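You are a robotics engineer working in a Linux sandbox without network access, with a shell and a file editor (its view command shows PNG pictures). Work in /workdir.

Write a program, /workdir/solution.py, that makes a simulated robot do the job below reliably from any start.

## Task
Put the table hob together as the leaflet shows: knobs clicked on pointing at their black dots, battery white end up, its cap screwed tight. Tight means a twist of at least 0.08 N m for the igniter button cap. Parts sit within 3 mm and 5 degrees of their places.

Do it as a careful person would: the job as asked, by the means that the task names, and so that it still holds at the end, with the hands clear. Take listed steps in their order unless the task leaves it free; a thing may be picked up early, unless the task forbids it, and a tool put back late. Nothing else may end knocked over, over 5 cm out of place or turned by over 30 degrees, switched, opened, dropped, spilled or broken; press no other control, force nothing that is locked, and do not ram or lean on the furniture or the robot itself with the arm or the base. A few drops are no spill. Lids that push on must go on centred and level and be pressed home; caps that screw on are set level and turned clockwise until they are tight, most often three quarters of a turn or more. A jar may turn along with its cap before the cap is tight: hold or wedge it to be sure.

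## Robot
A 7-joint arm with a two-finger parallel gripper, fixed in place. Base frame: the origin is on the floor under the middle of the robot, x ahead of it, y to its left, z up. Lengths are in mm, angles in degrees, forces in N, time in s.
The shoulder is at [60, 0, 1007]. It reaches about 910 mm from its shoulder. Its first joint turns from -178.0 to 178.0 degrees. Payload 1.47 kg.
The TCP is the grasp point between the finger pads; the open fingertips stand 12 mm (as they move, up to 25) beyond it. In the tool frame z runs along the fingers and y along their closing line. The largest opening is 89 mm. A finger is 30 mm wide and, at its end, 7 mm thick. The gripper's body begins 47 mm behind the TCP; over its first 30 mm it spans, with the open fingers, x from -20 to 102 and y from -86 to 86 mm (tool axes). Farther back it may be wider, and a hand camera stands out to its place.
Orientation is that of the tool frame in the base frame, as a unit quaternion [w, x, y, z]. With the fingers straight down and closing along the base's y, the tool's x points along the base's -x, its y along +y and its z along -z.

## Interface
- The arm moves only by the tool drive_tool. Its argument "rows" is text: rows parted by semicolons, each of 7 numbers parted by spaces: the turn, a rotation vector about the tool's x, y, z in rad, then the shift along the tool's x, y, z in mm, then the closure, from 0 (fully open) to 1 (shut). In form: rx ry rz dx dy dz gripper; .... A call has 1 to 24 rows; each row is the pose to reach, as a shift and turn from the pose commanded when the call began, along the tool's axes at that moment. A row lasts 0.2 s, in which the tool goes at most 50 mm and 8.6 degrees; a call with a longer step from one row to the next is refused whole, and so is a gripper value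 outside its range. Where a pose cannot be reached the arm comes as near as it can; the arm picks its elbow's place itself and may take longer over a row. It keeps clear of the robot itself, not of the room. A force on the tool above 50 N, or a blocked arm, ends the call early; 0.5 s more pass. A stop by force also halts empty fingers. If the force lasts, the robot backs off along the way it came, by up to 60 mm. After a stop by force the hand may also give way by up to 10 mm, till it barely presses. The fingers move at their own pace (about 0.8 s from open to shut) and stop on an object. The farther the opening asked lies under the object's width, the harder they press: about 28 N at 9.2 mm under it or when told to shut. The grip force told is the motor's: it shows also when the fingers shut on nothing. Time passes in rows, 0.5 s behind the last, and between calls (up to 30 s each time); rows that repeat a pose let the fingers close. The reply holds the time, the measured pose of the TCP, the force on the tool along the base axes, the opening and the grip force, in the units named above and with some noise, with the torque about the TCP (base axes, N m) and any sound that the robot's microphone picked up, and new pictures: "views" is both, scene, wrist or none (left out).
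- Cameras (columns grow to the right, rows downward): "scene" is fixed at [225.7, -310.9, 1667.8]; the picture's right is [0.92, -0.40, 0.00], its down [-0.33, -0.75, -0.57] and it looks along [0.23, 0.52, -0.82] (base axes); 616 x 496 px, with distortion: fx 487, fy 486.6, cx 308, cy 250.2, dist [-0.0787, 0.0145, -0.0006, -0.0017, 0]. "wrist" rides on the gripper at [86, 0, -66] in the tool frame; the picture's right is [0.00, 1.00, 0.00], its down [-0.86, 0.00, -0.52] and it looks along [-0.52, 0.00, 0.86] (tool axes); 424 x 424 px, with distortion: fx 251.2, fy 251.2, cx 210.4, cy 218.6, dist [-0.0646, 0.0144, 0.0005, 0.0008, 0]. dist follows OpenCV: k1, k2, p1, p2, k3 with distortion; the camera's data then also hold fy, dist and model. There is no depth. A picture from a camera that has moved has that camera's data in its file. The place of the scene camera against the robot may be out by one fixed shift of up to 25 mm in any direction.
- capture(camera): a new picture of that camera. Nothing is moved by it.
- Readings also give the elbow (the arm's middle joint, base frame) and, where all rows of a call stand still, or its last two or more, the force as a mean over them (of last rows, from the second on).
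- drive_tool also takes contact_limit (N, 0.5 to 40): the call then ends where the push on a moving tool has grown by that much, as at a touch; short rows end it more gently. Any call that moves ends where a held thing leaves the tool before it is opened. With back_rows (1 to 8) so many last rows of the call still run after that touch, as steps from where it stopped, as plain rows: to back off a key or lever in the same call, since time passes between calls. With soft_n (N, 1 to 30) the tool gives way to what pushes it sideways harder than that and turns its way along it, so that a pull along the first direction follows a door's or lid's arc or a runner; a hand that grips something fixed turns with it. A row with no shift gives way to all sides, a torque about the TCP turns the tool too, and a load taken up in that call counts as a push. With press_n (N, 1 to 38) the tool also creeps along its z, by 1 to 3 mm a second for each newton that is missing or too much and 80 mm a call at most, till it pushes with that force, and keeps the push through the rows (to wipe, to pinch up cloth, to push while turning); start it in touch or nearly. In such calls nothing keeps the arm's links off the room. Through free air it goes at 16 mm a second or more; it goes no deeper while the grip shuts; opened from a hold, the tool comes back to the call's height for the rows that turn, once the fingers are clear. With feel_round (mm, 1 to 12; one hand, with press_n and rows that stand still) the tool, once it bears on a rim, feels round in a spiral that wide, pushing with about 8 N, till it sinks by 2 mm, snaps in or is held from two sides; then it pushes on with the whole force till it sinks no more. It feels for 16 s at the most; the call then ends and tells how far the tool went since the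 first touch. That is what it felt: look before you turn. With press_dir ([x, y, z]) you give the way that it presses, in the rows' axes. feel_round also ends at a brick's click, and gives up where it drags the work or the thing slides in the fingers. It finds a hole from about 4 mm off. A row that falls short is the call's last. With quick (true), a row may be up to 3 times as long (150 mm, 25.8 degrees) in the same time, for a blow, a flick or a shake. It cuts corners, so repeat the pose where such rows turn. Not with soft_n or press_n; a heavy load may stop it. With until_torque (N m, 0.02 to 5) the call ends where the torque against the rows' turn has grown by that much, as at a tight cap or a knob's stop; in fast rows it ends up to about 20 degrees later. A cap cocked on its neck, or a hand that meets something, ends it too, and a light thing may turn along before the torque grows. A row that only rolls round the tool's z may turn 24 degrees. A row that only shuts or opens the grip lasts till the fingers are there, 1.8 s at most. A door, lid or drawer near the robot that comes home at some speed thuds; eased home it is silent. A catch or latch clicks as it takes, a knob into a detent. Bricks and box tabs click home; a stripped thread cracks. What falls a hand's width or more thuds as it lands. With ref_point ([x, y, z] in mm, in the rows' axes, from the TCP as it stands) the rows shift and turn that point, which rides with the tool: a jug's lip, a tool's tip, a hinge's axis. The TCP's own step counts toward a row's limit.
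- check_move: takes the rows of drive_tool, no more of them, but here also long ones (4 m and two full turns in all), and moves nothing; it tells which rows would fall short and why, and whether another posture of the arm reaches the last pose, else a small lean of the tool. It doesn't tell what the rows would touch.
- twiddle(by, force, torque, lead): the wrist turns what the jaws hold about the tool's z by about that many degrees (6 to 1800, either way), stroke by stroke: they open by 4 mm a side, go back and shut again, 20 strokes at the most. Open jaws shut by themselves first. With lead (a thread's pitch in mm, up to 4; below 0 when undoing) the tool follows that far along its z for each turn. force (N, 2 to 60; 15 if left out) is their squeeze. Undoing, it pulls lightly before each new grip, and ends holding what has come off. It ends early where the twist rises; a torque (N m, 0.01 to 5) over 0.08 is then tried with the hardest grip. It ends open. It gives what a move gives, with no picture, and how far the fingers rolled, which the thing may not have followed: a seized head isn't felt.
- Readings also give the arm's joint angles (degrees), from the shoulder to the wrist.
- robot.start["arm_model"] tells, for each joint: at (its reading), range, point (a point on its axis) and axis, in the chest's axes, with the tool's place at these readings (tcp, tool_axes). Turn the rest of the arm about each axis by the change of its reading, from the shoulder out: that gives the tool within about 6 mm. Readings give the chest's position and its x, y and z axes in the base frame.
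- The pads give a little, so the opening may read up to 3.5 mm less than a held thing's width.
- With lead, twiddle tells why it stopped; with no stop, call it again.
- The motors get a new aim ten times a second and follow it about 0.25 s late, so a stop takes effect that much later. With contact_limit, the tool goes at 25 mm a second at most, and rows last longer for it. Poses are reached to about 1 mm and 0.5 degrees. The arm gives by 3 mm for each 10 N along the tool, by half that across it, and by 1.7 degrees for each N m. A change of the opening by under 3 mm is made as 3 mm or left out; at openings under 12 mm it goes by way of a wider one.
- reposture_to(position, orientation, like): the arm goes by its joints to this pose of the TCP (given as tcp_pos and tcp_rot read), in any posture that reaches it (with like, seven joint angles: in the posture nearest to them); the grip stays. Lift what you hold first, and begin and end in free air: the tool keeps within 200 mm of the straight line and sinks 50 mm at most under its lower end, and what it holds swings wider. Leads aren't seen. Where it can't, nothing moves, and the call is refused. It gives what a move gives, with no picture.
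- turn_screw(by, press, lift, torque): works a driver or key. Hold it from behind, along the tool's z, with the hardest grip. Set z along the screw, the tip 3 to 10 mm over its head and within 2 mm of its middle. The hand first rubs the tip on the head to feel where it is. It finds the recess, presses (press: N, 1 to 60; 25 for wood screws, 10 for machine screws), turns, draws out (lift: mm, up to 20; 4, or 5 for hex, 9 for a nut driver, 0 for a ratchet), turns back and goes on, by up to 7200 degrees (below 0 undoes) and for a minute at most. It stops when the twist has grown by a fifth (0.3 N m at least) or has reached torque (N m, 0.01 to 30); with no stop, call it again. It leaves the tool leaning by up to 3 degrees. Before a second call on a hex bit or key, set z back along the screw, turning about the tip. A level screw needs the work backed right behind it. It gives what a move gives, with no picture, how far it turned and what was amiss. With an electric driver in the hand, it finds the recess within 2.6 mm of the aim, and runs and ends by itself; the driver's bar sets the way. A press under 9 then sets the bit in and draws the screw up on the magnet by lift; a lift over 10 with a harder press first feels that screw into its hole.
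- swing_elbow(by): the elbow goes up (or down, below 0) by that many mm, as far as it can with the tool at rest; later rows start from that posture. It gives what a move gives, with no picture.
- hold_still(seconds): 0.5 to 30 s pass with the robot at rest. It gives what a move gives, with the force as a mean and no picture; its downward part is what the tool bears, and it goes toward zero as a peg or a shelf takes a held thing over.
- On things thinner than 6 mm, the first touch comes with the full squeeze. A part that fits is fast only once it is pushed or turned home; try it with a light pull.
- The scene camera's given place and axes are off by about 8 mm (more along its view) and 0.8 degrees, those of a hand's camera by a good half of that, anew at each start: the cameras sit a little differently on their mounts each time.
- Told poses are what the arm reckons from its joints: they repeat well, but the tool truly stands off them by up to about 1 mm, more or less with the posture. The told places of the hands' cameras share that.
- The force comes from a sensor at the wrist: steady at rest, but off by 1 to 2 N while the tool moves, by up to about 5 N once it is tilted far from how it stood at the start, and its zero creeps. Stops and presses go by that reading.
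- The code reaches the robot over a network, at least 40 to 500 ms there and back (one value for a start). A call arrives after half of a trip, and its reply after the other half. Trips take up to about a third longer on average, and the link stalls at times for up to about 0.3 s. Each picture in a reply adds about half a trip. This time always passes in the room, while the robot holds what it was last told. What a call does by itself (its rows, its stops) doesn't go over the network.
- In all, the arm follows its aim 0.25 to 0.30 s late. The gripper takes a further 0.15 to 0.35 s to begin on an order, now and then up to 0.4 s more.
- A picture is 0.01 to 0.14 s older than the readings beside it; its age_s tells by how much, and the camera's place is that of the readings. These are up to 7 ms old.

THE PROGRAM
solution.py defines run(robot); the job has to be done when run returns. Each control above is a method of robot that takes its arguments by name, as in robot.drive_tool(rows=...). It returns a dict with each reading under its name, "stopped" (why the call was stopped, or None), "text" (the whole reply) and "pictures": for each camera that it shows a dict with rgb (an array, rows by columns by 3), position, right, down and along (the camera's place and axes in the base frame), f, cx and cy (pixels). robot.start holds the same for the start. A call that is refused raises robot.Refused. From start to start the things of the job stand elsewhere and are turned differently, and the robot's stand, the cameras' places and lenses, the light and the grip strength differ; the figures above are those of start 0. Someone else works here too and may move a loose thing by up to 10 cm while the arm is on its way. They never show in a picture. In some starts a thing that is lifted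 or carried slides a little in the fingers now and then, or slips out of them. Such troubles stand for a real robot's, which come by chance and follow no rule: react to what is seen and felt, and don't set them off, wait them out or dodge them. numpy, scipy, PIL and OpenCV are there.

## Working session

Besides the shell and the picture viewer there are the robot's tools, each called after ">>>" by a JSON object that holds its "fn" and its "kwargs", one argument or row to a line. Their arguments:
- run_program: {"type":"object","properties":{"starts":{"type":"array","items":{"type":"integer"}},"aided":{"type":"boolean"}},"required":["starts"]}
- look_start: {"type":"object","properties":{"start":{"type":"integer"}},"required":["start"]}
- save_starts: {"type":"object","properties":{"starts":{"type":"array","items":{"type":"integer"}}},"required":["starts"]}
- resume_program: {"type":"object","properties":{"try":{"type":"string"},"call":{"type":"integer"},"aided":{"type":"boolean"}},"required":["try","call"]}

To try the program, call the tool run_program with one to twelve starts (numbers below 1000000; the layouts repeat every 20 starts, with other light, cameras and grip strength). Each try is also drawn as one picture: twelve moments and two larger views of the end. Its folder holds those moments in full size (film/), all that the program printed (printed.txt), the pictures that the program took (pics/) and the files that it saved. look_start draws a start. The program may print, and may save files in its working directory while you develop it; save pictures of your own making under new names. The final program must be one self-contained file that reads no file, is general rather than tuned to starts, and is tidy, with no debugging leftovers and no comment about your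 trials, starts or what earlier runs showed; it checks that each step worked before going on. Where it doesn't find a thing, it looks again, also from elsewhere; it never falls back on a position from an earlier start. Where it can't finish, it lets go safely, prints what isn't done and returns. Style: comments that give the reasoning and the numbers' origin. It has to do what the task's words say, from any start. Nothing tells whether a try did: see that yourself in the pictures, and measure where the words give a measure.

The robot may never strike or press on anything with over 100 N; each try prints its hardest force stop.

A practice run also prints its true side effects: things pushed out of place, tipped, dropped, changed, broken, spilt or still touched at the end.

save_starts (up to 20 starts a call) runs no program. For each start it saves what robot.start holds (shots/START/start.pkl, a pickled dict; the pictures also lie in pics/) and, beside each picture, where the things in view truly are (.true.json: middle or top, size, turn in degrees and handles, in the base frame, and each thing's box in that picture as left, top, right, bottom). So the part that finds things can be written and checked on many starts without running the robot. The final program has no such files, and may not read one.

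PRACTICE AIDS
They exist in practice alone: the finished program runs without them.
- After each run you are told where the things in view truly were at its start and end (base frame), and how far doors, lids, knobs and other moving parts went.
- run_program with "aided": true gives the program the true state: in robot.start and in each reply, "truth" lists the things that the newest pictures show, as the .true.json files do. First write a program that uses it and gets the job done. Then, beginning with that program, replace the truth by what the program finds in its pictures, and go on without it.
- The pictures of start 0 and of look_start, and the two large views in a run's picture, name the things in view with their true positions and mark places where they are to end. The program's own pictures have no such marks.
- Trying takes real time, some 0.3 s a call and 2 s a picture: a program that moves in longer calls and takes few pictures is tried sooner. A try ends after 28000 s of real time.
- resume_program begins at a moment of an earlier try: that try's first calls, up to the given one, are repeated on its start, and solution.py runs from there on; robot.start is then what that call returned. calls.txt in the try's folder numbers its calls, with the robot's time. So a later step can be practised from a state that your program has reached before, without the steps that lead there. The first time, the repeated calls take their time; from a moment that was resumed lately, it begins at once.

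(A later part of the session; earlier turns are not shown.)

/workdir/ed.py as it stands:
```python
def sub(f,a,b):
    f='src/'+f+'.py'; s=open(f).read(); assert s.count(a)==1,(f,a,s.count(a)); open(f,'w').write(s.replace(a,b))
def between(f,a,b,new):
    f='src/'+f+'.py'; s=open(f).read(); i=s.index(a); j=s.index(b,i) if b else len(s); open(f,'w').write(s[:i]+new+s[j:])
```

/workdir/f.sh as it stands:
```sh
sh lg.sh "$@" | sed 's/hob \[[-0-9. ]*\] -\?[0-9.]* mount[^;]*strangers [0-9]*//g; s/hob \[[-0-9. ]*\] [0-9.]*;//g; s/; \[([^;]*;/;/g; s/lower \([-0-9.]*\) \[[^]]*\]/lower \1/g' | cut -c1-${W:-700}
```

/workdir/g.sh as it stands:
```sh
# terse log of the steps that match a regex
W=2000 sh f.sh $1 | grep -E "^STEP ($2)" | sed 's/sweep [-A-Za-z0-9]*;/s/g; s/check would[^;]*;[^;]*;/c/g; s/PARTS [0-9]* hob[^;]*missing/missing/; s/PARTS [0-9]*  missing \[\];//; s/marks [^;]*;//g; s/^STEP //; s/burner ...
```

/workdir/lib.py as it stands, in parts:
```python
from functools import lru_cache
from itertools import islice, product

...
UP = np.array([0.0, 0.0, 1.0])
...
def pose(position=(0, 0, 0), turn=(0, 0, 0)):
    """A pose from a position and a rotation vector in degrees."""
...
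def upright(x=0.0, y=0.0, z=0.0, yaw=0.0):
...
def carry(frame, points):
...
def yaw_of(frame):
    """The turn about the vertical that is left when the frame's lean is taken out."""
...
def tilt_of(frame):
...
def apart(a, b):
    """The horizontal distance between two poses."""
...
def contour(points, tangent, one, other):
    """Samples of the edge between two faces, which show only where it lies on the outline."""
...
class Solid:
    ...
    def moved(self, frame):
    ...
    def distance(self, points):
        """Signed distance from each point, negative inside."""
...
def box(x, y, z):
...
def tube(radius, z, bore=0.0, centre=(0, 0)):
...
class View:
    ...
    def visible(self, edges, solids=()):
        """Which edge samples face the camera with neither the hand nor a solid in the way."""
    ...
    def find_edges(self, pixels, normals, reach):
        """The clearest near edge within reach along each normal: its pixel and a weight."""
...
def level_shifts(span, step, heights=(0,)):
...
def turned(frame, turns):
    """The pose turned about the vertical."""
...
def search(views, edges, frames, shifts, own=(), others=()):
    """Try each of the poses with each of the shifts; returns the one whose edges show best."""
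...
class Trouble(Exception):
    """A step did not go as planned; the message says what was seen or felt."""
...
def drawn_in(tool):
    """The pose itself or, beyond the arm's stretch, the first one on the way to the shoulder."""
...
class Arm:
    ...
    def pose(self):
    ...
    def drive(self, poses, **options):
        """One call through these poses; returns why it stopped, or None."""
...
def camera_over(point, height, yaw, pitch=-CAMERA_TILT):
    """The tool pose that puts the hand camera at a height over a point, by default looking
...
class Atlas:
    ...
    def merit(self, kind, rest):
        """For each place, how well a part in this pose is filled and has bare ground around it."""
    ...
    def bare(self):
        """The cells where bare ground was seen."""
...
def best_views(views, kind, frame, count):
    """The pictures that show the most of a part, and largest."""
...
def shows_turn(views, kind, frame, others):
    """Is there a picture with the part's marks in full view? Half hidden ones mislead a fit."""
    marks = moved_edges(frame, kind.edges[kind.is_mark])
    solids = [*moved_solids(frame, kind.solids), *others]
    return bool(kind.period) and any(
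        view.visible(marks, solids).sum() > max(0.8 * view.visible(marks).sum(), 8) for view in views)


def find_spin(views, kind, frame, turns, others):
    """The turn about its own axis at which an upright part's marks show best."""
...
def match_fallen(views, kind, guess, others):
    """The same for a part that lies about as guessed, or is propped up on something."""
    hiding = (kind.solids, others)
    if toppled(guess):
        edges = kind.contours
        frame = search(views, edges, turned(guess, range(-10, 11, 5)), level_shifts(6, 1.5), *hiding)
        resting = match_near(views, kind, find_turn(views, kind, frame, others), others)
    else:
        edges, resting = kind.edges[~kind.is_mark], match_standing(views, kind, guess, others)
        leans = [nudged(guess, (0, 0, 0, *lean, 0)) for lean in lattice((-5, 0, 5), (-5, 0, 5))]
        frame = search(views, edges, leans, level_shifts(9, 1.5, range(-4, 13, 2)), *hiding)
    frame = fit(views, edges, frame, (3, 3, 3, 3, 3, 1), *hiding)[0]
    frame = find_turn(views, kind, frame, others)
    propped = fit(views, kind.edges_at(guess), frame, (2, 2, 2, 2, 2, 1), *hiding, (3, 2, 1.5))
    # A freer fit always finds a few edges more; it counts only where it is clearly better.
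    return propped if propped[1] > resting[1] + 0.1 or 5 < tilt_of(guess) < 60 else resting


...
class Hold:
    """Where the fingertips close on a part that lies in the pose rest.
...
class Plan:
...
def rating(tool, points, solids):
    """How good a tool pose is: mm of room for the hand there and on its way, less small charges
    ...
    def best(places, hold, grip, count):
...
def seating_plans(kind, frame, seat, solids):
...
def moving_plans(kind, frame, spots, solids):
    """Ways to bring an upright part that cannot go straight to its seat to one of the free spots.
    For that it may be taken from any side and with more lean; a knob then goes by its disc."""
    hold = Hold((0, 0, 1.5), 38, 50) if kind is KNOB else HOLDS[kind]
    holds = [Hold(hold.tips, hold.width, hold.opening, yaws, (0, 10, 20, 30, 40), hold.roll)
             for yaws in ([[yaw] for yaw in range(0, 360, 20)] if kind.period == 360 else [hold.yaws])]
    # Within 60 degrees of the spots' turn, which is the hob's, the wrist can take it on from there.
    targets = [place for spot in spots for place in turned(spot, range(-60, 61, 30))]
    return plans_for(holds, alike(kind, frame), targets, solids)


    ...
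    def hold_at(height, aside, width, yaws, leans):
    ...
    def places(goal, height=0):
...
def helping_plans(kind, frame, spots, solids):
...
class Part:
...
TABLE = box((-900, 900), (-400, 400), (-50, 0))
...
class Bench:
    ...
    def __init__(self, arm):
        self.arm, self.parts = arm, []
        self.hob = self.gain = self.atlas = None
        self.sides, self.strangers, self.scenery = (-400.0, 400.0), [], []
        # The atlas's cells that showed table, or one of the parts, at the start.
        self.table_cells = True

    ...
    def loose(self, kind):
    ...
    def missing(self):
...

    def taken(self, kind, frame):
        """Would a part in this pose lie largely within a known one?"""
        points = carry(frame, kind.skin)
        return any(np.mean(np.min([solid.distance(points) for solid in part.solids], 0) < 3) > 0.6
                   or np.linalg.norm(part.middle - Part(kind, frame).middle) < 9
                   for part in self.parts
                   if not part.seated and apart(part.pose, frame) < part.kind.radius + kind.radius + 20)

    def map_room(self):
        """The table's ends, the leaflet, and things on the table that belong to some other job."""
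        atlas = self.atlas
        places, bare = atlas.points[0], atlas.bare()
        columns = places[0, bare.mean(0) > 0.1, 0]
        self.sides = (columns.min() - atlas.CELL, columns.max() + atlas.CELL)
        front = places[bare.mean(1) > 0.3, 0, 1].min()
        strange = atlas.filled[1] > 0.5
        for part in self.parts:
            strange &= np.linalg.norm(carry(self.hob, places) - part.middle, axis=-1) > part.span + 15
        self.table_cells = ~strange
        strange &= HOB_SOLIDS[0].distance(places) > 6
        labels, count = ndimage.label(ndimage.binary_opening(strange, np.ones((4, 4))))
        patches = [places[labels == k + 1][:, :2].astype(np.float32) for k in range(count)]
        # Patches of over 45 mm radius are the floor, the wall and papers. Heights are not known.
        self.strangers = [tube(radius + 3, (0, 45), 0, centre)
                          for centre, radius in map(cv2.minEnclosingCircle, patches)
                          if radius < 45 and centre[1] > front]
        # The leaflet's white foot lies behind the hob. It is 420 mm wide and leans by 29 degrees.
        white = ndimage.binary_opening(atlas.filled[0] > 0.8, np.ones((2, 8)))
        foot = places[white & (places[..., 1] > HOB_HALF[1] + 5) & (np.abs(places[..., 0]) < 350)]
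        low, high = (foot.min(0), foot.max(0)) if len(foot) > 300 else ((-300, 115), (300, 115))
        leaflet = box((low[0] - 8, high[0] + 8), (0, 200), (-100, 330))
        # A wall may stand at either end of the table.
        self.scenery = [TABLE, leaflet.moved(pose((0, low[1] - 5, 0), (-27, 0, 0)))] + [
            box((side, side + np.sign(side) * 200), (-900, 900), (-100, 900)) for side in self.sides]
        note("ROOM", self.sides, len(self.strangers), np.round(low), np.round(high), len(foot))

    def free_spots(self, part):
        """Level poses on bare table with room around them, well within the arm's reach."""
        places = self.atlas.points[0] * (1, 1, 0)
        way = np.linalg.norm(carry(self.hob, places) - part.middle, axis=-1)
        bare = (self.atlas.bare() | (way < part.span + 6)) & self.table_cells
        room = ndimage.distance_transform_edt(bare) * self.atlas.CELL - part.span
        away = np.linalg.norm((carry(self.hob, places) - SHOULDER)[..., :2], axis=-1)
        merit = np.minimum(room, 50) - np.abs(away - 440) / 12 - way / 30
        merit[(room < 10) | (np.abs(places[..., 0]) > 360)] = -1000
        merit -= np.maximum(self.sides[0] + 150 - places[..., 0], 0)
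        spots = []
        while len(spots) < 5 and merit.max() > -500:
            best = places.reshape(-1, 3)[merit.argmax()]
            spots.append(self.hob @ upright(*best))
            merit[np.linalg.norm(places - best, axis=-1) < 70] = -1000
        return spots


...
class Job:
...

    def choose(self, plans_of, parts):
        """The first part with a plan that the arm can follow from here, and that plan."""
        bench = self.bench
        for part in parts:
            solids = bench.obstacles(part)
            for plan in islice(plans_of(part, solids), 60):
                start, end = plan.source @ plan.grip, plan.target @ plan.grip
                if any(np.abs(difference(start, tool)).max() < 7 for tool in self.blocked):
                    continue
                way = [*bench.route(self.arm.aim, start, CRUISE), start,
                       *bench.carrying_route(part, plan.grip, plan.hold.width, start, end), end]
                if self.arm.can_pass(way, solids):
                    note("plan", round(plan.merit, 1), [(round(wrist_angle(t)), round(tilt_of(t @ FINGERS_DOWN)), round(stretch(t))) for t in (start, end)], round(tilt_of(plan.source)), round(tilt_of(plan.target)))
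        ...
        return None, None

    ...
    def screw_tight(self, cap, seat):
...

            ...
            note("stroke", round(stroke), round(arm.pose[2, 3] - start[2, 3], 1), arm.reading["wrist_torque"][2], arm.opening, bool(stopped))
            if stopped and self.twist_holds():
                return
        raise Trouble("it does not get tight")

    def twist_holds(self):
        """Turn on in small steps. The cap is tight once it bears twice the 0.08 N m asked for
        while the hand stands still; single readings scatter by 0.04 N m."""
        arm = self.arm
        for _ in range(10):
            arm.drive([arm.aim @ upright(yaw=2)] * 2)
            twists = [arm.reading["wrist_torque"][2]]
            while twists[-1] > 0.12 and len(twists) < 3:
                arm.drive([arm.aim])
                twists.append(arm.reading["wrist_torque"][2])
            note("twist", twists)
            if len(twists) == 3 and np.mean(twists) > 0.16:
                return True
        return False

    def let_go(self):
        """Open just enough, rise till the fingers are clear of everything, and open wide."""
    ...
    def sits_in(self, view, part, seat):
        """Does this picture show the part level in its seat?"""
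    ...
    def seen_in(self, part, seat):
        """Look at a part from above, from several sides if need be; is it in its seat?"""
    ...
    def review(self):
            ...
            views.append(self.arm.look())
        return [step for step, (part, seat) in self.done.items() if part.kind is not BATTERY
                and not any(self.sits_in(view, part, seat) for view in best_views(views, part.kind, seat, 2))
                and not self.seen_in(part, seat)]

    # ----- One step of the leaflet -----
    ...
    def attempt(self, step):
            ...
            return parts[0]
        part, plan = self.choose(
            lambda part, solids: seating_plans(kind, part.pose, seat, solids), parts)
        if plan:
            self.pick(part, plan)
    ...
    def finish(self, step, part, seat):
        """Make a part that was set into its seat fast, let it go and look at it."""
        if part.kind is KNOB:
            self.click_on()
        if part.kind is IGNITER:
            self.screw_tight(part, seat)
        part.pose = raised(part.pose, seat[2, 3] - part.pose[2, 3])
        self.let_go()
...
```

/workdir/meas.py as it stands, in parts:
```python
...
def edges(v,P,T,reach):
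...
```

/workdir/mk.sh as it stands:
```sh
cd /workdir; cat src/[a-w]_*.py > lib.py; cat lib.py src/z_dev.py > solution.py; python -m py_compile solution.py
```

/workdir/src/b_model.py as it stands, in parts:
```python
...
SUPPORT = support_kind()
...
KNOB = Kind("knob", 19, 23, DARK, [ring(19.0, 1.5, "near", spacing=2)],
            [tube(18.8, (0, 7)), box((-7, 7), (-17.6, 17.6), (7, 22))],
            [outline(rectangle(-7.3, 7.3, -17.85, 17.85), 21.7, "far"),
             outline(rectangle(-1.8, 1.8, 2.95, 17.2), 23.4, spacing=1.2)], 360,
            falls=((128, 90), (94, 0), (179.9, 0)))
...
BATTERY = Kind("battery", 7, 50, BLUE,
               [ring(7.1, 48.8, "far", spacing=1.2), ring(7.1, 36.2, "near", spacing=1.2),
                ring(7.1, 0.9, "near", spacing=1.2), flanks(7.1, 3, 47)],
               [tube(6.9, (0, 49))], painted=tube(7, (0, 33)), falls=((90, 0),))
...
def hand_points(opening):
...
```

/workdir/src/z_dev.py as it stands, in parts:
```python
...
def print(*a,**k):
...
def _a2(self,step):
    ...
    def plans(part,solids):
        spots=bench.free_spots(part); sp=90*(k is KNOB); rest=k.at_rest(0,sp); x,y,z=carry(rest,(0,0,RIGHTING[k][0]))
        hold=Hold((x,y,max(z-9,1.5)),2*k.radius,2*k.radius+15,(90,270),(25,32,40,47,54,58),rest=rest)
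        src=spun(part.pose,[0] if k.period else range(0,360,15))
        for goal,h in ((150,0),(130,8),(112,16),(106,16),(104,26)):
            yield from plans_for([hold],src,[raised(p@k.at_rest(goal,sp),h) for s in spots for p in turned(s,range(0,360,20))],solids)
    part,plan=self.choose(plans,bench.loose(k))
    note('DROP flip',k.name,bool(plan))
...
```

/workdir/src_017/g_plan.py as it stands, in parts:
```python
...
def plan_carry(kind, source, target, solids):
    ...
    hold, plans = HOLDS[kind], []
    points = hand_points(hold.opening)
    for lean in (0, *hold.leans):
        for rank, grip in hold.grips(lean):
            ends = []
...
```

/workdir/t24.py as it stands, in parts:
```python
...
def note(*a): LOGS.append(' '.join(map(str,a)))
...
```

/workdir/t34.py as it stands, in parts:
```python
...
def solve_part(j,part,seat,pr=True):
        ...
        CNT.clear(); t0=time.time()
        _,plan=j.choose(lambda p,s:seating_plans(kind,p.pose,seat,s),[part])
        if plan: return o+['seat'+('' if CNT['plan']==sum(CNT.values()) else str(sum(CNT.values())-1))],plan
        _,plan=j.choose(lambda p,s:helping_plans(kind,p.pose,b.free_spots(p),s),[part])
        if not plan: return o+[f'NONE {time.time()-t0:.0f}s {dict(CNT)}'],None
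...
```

```bash
cd /workdir && python - <<'EOF'
exec(open('ed.py').read())
between('h_bench','    def taken(self','    def map_room','''    def taken(self, kind, frame):
        """Would a part in this pose lie largely within a known one? On the hob, parts of
        different sorts do nest."""
        points, middle = carry(frame, kind.skin), Part(kind, frame).middle
        return any(np.mean(np.min([solid.distance(points) for solid in part.solids], 0) < 3) > 0.6
                   or np.linalg.norm(part.middle - middle) < 9
                   for part in self.parts if (part.kind is kind or not part.seated)
                   and apart(part.pose, frame) < part.kind.radius + kind.radius + 20)

''')
sub('h_bench','''        front = places[bare.mean(1) > 0.3, 0, 1].min()
''','''        self.front = places[bare.mean(1) > 0.3, 0, 1].min()
''')
sub('h_bench','centre[1] > front]','centre[1] > self.front]')
sub('h_bench','''        self.sides, self.strangers, self.scenery = (-400.0, 400.0), [], []
''','''        self.sides, self.front, self.strangers, self.scenery = (-400.0, 400.0), -300.0, [], []
''')
sub('h_bench','''        note("ROOM",''','''        # The leaflet's drawings of the parts must not be taken for the parts.
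        self.table_cells &= self.scenery[1].distance(places) > 0
        note("ROOM",''')
sub('h_bench','''        merit[(room < 10) | (np.abs(places[..., 0]) > 360)] = -1000
''','''        # A part that is let go on its edge may roll 40 mm.
        brink = places[..., 1] < self.front + part.span + 40
        merit[(room < 10) | (np.abs(places[..., 0]) > 360) | brink] = -1000
''')
sub('z_dev',"(150,0),(130,8),(112,16),(106,16),(104,26)","(112,16),(106,16),(104,26)")
sub('z_dev',"hold=Hold((x,y,max(z-9,1.5)),2*k.radius,2*k.radius+15,(90,270),(25,32,40,47,54,58),rest=rest)","hold=Hold((x,y,max(z-9,1.5)),2*k.radius,2*k.radius+15,(90,270),(32,40,47,54,58),rest=rest)")
EOF
sh mk.sh; grep -n "def bench_from" -A8 t24.py; for r in 4001 4008; do sh g.sh 026_start$r "igniter button cap [3-9]" ; done;  sh g.sh 026_start5006 "right knob|large burner cap"; sh g.sh 026_start5003 "large burner cap"
```

```text
4:def bench_from(run):
5-    hob,m,g,parts=state(run); b=Bench(None); b.hob,b.gain=hob,g
6-    vs=[pic(run,i) for i in range(1,11)]
7-    for v in vs: v.camera=v.told@m; v.mask=v.unmasked(88.8)
8-    b.find_parts(vs); b.map_room(); b.views=vs
9-    return b
10-if __name__=='__main__':
11-  for run in sorted(sum((glob.glob('runs/'+a+'*') for a in sys.argv[1:]),[])):
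12-    t0=time.time(); LOGS.clear(); b=bench_from(run); T=truth(int(run.split('start')[1])); o=[]
igniter button cap 3 916.2;fallen igniter button cap 1.03 0.79 [266. -110 15.] 90;plan -6.2 [(-94, 54, 438), (-4, 36, 582)] 90 0;[107] look [-0.3 0.1 -0.] 0.62 60 89;gripped 29.5 -90 54;lower 1.1 True
igniter button cap 4 1002.9;plan 12.0 [(21, 0, 407), (3, 0, 357)] 0 0;[117] look [-0.1 0.8 0.] 0.97 60 89;gripped 29.5 0 0;[118] held [-0.3 -0.3 0 0 0 0.] 0.86;lower 0.1 True;stroke 270 -1.7 0.0 30.0 False;stroke 270 -2.3 0.01 30.0 False;stroke 270 -1.4 -0.01 30.0 False;stroke 269 -1.3 -0.16 30.0 True;twist [0.13, 0.01];twist [0.05];twist [0.14, 0.04];twist [0.12];twist [0.13, 0.11];twist [0.08];twist [0.08];twist [0
large cap 0 178.2;ssplan -1.5 [(-121, 32, 247), (53, 74, 249)] 0 106;DROP flip large cap True;[23] look [0.4 -0.6 0.] 0.78 60 89;gripped 58.1 -90 32;lower -2.8 False
large cap 1 231.8;plan 1.7 [(-71, 32, 343), (41, 72, 262)] 180 76;[33] look [0.2 -1. 0.] 1.0 60 89;gripped 57.4 120 32;SLIP at [344.1, 239.5, 853.3] 309.8;!! large cap: it slipped out
large cap 2 309.8;splan 1.6 [(-110, 32, 284), (48, 72, 310)] 180 76;[43] look [0.5 -0.4 0.] 0.96 60 89;gripped 57.8 -150 32;lower -3.1 False
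large cap 3 404.0;plan 12.0 [(35, 0, 338), (-5, 0, 505)] 0 0;[53] look [-0.3 -0.1 0.] 1.0 60 89;gripped 57.8 0 0;[54] held [0.1 0.2 0.3 0.1 0.2 0.] 0.81;lower 0.3 True;[55] confirm [0.8 0.] 0.89 0
right knob 0 760.1;plan -6.4 [(50, 47, 279), (12, 36, 543)] 128 45;[89] look [0.2 -0.3 -0.6] 0.62 60 89;gripped 38.0 180 47;lower 1.0 True
right knob 1 797.7;plan 11.9 [(-65, 0, 382), (15, 0, 363)] 0 0;[99] look [0.1 -0.4 0.6] 0.87 60 89;gripped 14.1 -90 0;[100] held [0 0.1 0.3 0 0.1 0.4] 0.91;lower 9.4 True;lower 9.3 True;[101] held [0.1 0 0.3 0 0.2 0.1] 0.91;set [0.4 9.5 0.2 0.];feel stopped in row 3: it sank and bears again, or is held from two sides; the commanded pose is now the measured one;lower -0.7 True;HEARD snap 873.2;push 22 [-0.3, 0.3, -2.9
large cap 0 351.8;plan -1.5 [(-110, 32, 319), (43, 74, 279)] 0 106;DROP flip large cap True;[43] look [-0.8 0.5 0.] 0.68 60 89;gripped 57.2 -90 32;lower -3.0 False
large cap 1 393.9;plan 1.7 [(-2, 32, 453), (-39, 72, 250)] 180 76;[53] look [-0.4 -0.8 0.] 0.82 60 89;gripped 57.6 0 32;lower -3.2 False
large cap 2 481.8;plan 12.0 [(-5, 0, 273), (-5, 0, 505)] 0 0;[63] look [-0.5 0.2 0.] 0.9 60 89;gripped 57.2 0 0;SLIP at [386.7, -120.6, 871.7] 545.4;!! large cap: it slipped out
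large cap 3 545.4;plan 12.0 [(-5, 0, 271), (-5, 0, 505)] 0 0;[73] look [-0.8 -0.3 0.] 0.86 60 89;gripped 57.2 0 0;[74] held [0.2 0.1 0.4 -0.1 0.1 0.] 0.82;lower 0.3 True;[75] confirm [1.1 0.] 0.82 0
```

```bash
cd /workdir && for r in runs/022* runs/026_start4001 runs/026_start5006; do echo -n "${r#runs/}: "; grep -E "^(stroke|twist)" $r/log.txt | tail -n +4 | sed 's/twist //; s/stroke /S/; s/0\././g; s/, / /g' | tr '\n' ' ' | cut -c1-330; echo; done
```

```text
022_start21: S270 -1.7 .03 29.6 True [.1] [.14 .07] [.23 .19 .13] 

022_start24: S265 -1.0 -.12 29.7 True [.15 .15 .14] [.15 .13 .13] [.25 .24 .18] 

022_start28: S269 -1.2 -.14 29.7 True [.1] [.19 .16 .11] [.23 .24 .13] 

022_start29: S270 -1.9 -.08 29.5 True [.16 .06] [.12] [.2 .16 .03] [.25 .25 .17] 

022_start30: S270 -1.2 .02 29.2 True [.3 .23 .18] 

022_start31: 
022_start32: S269 -1.2 -.13 29.6 True [.16 .11] [.11] [.13 .07] [.12] [.13 .07] [.13 .09] [.26 .15 .21] 

022_start33: S269 -1.7 -.15 29.7 True [.31 .21 .26] 

022_start34: S270 -1.8 .03 29.6 True [.13 .09] [.19 .11] [.22 .14 .1] [.23 .14 .09] [.22 .18 .1] 

022_start36: S269 -2.0 -.12 29.9 True [.14 .11] [.13 .09] [.17 .1] [.09] [.17 .13 .08] [.15 .12] [.13 .09] [.11] [.14 .1] [.25 .17 .17] 

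022_start37: S270 -2.3 .14 3.0 False S4 -.5 -.12 29.6 True [.13 .06] [.12] [.09] [.14 .04] [.27 .13 .09] 

022_start39: S270 -1.8 .07 29.5 False S6 .2 -.11 29.5 True [.15 .13 .13] [.13 .14 .14] [.15 .14 .13] [.28 .26 .18] 

026_start4001: S269 -1.3 -.16 3.0 True [.13 .01] [.05] [.14 .04] [.12] [.13 .11] [.08] [.08] [.09] [.26 .15 .11] 

026_start5006: S270 -1.8 -.03 29.6 True [.18 .17 .12] [.11] [.18 .11] [.23 .22 .14] 
```

```bash
cd /workdir && python - <<'EOF'
exec(open('ed.py').read())
sub('i_job','''            if stopped and self.twist_holds():
''','''            # A stop in the first half of the thread is a cocked cap; the next grip levels it.
            if stopped and foot[2, 3] < seat[2, 3] + 3 and self.twist_holds():
''')
between('i_job','    def twist_holds(self','    def let_go','''    def twist_holds(self):
        """After a stop the hand springs back by up to 20 degrees, so turn on in small steps. The
        twist has to stay well over the 0.08 N m asked for; a reading scatters by 0.03 N m."""
        arm, twists = self.arm, []
        for _ in range(15):
            arm.drive([arm.aim @ upright(yaw=2)] * 2)
            twists.append(arm.reading["wrist_torque"][2])
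            if sum(twists[-2:]) / 2 > 0.19:
                break
        note("twist", twists)
        return max(sum(twists[-2:]) / 2 - 0.08, sum(twists[-8:]) / 8) > 0.11

''')
sub('i_job','''            if sum(twists[-2:]) / 2 > 0.19:
                break
        note("twist", twists)
        return max(sum(twists[-2:]) / 2 - 0.08, sum(twists[-8:]) / 8) > 0.11
''','''            if sum(twists[-2:]) / 2 > 0.19:
                note("twist", twists)
                return True
        note("twist", twists)
        # Weak fingers slip before that; the mean of many readings then has to tell.
        return np.mean(twists[-8:]) > 0.11
''')
EOF
cat > mk.sh <<'EOF'
cd /workdir; cat src/[a-w]_*.py > lib.py; cat lib.py src/z_dev.py > devsol.py
grep -vE '^\s*(if .*: )?note\(' lib.py > final.py
python -m py_compile devsol.py final.py
if [ "$1" = final ]; then cp final.py solution.py; else cp devsol.py solution.py; fi
EOF
sh mk.sh; awk 'length>100{print FILENAME":"FNR": "$0}' src/[a-w]_*.py | grep -v 'note('; grep -c 'note' final.py; python -c "import pyflakes" ; python -c "import pycodestyle"
```

```text
src/a_geo.py:114:     return np.vstack([contour(out * radius + z * UP, UP, *faces) for z in np.arange(low, high, 2.5)])
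src/b_model.py:97:     solids = [tube(radius - 10, (0, 7)), tube(radius - 0.5, (7.5, 12)), tube(radius - 8, (12, 13.2))]
src/e_hob.py:13:     teal = ((green - red) / (green + red + 20) > 0.05) & (blue > 0.8 * green) & (blue < 1.25 * green)
src/e_hob.py:77:                 found.append((view, edges[:, :3], fixed, normals, *view.find_edges(pixels, normals, far)))
src/f_parts.py:79:         yaws = range(0, 360, 20) if 5 < tilt_of(rest) < 175 else (0, 22, 45, 67)[:1 + 3 * (kind is SUPPORT)]
src/f_parts.py:106:         view.visible(marks, solids).sum() > max(0.8 * view.visible(marks).sum(), 8) for view in views)
src/f_parts.py:168:         frame = search(views, edges, turned(guess, range(-10, 11, 5)), level_shifts(6, 1.5), *hiding)
src/g_plan.py:58:         self.merit, self.hold, self.grip, self.source, self.target = merit, hold, grip, source, target
src/g_plan.py:88:         rated = [(rating(place @ grip, hand_points(hold.opening), solids), place) for place in places]
src/g_plan.py:97:                 for (a, source), (b, target) in product(starts, starts and best(targets, hold, grip, 2)):
src/g_plan.py:116:              for yaws in ([[yaw] for yaw in range(0, 360, 20)] if kind.period == 360 else [hold.yaws])]
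src/g_plan.py:149:         holds += [hold_at(kind.height / 2, aside, kind.height, (0, 180), ()) for aside in (0, -10, 10)]
src/h_bench.py:60:         return drawn_in(camera_over(carry(self.hob, (x, y, 0)), height, yaw_of(self.hob) + yaw, pitch))
src/h_bench.py:188:             for kind, atlas in [(kind, atlas) for kind in self.missing() for atlas in (self.atlas, top)]:
src/h_bench.py:224:             strange &= np.linalg.norm(carry(self.hob, places) - part.middle, axis=-1) > part.span + 15
src/h_bench.py:240:             box((side, side + np.sign(side) * 200), (-900, 900), (-100, 900)) for side in self.sides]
src/i_job.py:91:         if part.kind is KNOB and find_spin(views, KNOB, frame, (0, 180), hiding)[:3, 0] @ frame[:3, 0] < 0:
src/i_job.py:288:                 and not any(self.sits_in(view, part, seat) for view in best_views(views, part.kind, seat, 2))
src/i_job.py:324:             lambda part, solids: helping_plans(kind, part.pose, bench.free_spots(part), solids), parts)
0Traceback (most recent call last):
  File "<string>", line 1, in <module>
    import pyflakes
ModuleNotFoundError: No module named 'pyflakes'
Traceback (most recent call last):
  File "<string>", line 1, in <module>
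    import pycodestyle
ModuleNotFoundError: No module named 'pycodestyle'
```

```bash
cd /workdir && python - <<'EOF'
exec(open('ed.py').read())
sub('a_geo','''from functools import lru_cache
''','''"""Puts the table hob together in the leaflet's order.

The scene camera only shows roughly where the hob is. The hand camera then tours the table: the
hob's edges calibrate it, and the parts are found by their colours and measured by their edges.
Each part is measured again just before it is gripped, once more in the fingers, and after it has
been let go. Whatever goes wrong leads to a new look round and a new attempt at that step; a part
that has fallen over is first set upright.
"""

from functools import lru_cache
''')
sub('a_geo','''    return np.vstack([contour(out * radius + z * UP, UP, *faces) for z in np.arange(low, high, 2.5)])
''','''    return np.vstack([contour(out * radius + z * UP, UP, *faces)
                      for z in np.arange(low, high, 2.5)])
''')
sub('b_model','''    solids = [tube(radius - 10, (0, 7)), tube(radius - 0.5, (7.5, 12)), tube(radius - 8, (12, 13.2))]
''','''    solids = [tube(radius - 10, (0, 7)), tube(radius - 0.5, (7.5, 12)),
              tube(radius - 8, (12, 13.2))]
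''')
sub('e_hob','''    teal = ((green - red) / (green + red + 20) > 0.05) & (blue > 0.8 * green) & (blue < 1.25 * green)
''','''    teal = (green - red) / (green + red + 20) > 0.05
    teal &= (blue > 0.8 * green) & (blue < 1.25 * green)
''')
sub('e_hob','''                found.append((view, edges[:, :3], fixed, normals, *view.find_edges(pixels, normals, far)))
''','''                at, weight = view.find_edges(pixels, normals, far)
                found.append((view, edges[:, :3], fixed, normals, at, weight))
''')
sub('f_parts','''        yaws = range(0, 360, 20) if 5 < tilt_of(rest) < 175 else (0, 22, 45, 67)[:1 + 3 * (kind is SUPPORT)]
''','''        yaws = (0, 22, 45, 67) if kind is SUPPORT else (0,)
        if 5 < tilt_of(rest) < 175:
            yaws = range(0, 360, 20)
''')
sub('f_parts','''    return bool(kind.period) and any(
        view.visible(marks, solids).sum() > max(0.8 * view.visible(marks).sum(), 8) for view in views)
''','''    return bool(kind.period) and any(
        view.visible(marks, solids).sum() > max(0.8 * view.visible(marks).sum(), 8)
        for view in views)
''')
sub('f_parts','''        edges = kind.contours
        frame = search(views, edges, turned(guess, range(-10, 11, 5)), level_shifts(6, 1.5), *hiding)
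''','''        edges, frames = kind.contours, turned(guess, range(-10, 11, 5))
        frame = search(views, edges, frames, level_shifts(6, 1.5), *hiding)
''')
sub('g_plan','''        self.merit, self.hold, self.grip, self.source, self.target = merit, hold, grip, source, target
''','''        self.merit, self.hold, self.grip = merit, hold, grip
        self.source, self.target = source, target
''')
sub('g_plan','''        rated = [(rating(place @ grip, hand_points(hold.opening), solids), place) for place in places]
''','''        points = hand_points(hold.opening)
        rated = [(rating(place @ grip, points, solids), place) for place in places]
''')
sub('g_plan','''                for (a, source), (b, target) in product(starts, starts and best(targets, hold, grip, 2)):
''','''                ends = best(targets, hold, grip, 2) if starts else []
                for (a, source), (b, target) in product(starts, ends):
''')
sub('g_plan','''    holds = [Hold(hold.tips, hold.width, hold.opening, yaws, (0, 10, 20, 30, 40), hold.roll)
             for yaws in ([[yaw] for yaw in range(0, 360, 20)] if kind.period == 360 else [hold.yaws])]
''','''    sides = [[yaw] for yaw in range(0, 360, 20)] if kind.period == 360 else [hold.yaws]
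    holds = [Hold(hold.tips, hold.width, hold.opening, yaws, (0, 10, 20, 30, 40), hold.roll)
             for yaws in sides]
''')
sub('g_plan','''        holds += [hold_at(kind.height / 2, aside, kind.height, (0, 180), ()) for aside in (0, -10, 10)]
''','''        holds += [hold_at(kind.height / 2, aside, kind.height, (0, 180), ())
                  for aside in (0, -10, 10)]
''')
sub('h_bench','''        return drawn_in(camera_over(carry(self.hob, (x, y, 0)), height, yaw_of(self.hob) + yaw, pitch))
''','''        """A tool pose for a picture from above a place in the hob's frame."""
        point = carry(self.hob, (x, y, 0))
        return drawn_in(camera_over(point, height, yaw_of(self.hob) + yaw, pitch))
''')
sub('h_bench','''[(kind, atlas) for kind in self.missing() for atlas in (self.atlas, top)]:''','''product(self.missing(), (self.atlas, top)):''')
sub('h_bench','''            strange &= np.linalg.norm(carry(self.hob, places) - part.middle, axis=-1) > part.span + 15
''','''            strange &= self.way_to(part) > part.span + 15
''')
sub('h_bench','''        way = np.linalg.norm(carry(self.hob, places) - part.middle, axis=-1)
''','''        way = self.way_to(part)
''')
sub('h_bench','''    def map_room(self):
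''','''    def way_to(self, part):
        """How far each of the atlas's cells is from a part."""
        return np.linalg.norm(carry(self.hob, self.atlas.points[0]) - part.middle, axis=-1)

    def map_room(self):
''')
sub('h_bench','''        # A wall may stand at either end of the table.
        self.scenery = [TABLE, leaflet.moved(pose((0, low[1] - 5, 0), (-27, 0, 0)))] + [
            box((side, side + np.sign(side) * 200), (-900, 900), (-100, 900)) for side in self.sides]
        # The leaflet's drawings of the parts must not be taken for the parts.
        self.table_cells &= self.scenery[1].distance(places) > 0
''','''        leaflet = leaflet.moved(pose((0, low[1] - 5, 0), (-27, 0, 0)))
        # Its drawings of the parts must not be taken for the parts.
        self.table_cells &= leaflet.distance(places) > 0
        # A wall may stand at either end of the table.
        walls = [box((x, x + np.sign(x) * 200), (-900, 900), (-100, 900)) for x in self.sides]
        self.scenery = [TABLE, leaflet, *walls]
''')
sub('i_job','''        if part.kind is KNOB and find_spin(views, KNOB, frame, (0, 180), hiding)[:3, 0] @ frame[:3, 0] < 0:
            raise Trouble("its stripe points the other way")
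''','''        if part.kind is KNOB:
            frame = find_spin(views, KNOB, frame, (0, 180), hiding)
            if frame[:3, 0] @ part.pose[:3, 0] < 0:
                raise Trouble("its stripe points the other way")
''')
sub('i_job','''            frame = find_spin(views, KNOB, frame, (0, 180), hiding)
            if frame[:3, 0] @ part.pose[:3, 0] < 0:
''','''            better = find_spin(views, KNOB, frame, (0, 180), hiding)
            if better[:3, 0] @ frame[:3, 0] < 0:
''')
sub('i_job','''        return [step for step, (part, seat) in self.done.items() if part.kind is not BATTERY
                and not any(self.sits_in(view, part, seat) for view in best_views(views, part.kind, seat, 2))
                and not self.seen_in(part, seat)]
''','''
        def in_place(part, seat):
            return (any(self.sits_in(view, part, seat)
                        for view in best_views(views, part.kind, seat, 2))
                    or self.seen_in(part, seat))

        return [step for step, (part, seat) in self.done.items()
                if part.kind is not BATTERY and not in_place(part, seat)]
''')
sub('i_job','''        part, plan = self.choose(
            lambda part, solids: helping_plans(kind, part.pose, bench.free_spots(part), solids), parts)
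''','''        part, plan = self.choose(parts, lambda part, solids:
                                 helping_plans(kind, part.pose, bench.free_spots(part), solids))
''')
sub('i_job','''        part, plan = self.choose(
            lambda part, solids: seating_plans(kind, part.pose, seat, solids), parts)
''','''        part, plan = self.choose(parts, lambda part, solids:
                                 seating_plans(kind, part.pose, seat, solids))
''')
sub('i_job','def choose(self, plans_of, parts):','def choose(self, parts, plans_of):')
sub('z_dev','self.choose(plans,bench.loose(k))','self.choose(bench.loose(k),plans)')
s=open('t34.py').read().replace("j.choose(lambda p,s:seating_plans(kind,p.pose,seat,s),[part])","j.choose([part],lambda p,s:seating_plans(kind,p.pose,seat,s))").replace("j.choose(lambda p,s:helping_plans(kind,p.pose,b.free_spots(p),s),[part])","j.choose([part],lambda p,s:helping_plans(kind,p.pose,b.free_spots(p),s))"); open('t34.py','w').write(s)
import glob
for f in sorted(glob.glob('src/[a-w]_*.py')):
    s=open(f).read().strip('\n')+'\n'
    open(f,'w').write(s+('' if 'i_job' in f else '\n\n'))
EOF
sh mk.sh; awk 'length>100{print FILENAME":"FNR": "$0}' final.py; wc final.py; python - <<'EOF'
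import ast,re,collections
src=open('/workdir/final.py').read(); t=ast.parse(src)
words=collections.Counter(re.findall(r'[A-Za-z_]\w*',src))
names=set()
for n in ast.walk(t):
    if isinstance(n,(ast.FunctionDef,ast.ClassDef)): names.add(n.name)
    if isinstance(n,ast.Name) and isinstance(n.ctx,ast.Store): names.add(n.id)
    if isinstance(n,ast.Attribute) and isinstance(n.ctx,ast.Store): names.add(n.attr)
print([n for n in names if words[n]<2])
for f in ast.walk(t):
    if isinstance(f,ast.FunctionDef):
        st={n.id for n in ast.walk(f) if isinstance(n,ast.Name) and isinstance(n.ctx,ast.Store)}|{a.arg for a in f.args.args}
        ld={n.id for n in ast.walk(f) if isinstance(n,ast.Name) and isinstance(n.ctx,ast.Load)}
        if st-ld-{'_','self'}: print(f.name,st-ld-{'_','self'})
EOF
```

```text
 1958 12035 95601 final.py
['score', 'hands']
calibrate {'hands'}
claim {'score'}
finish {'step'}
```

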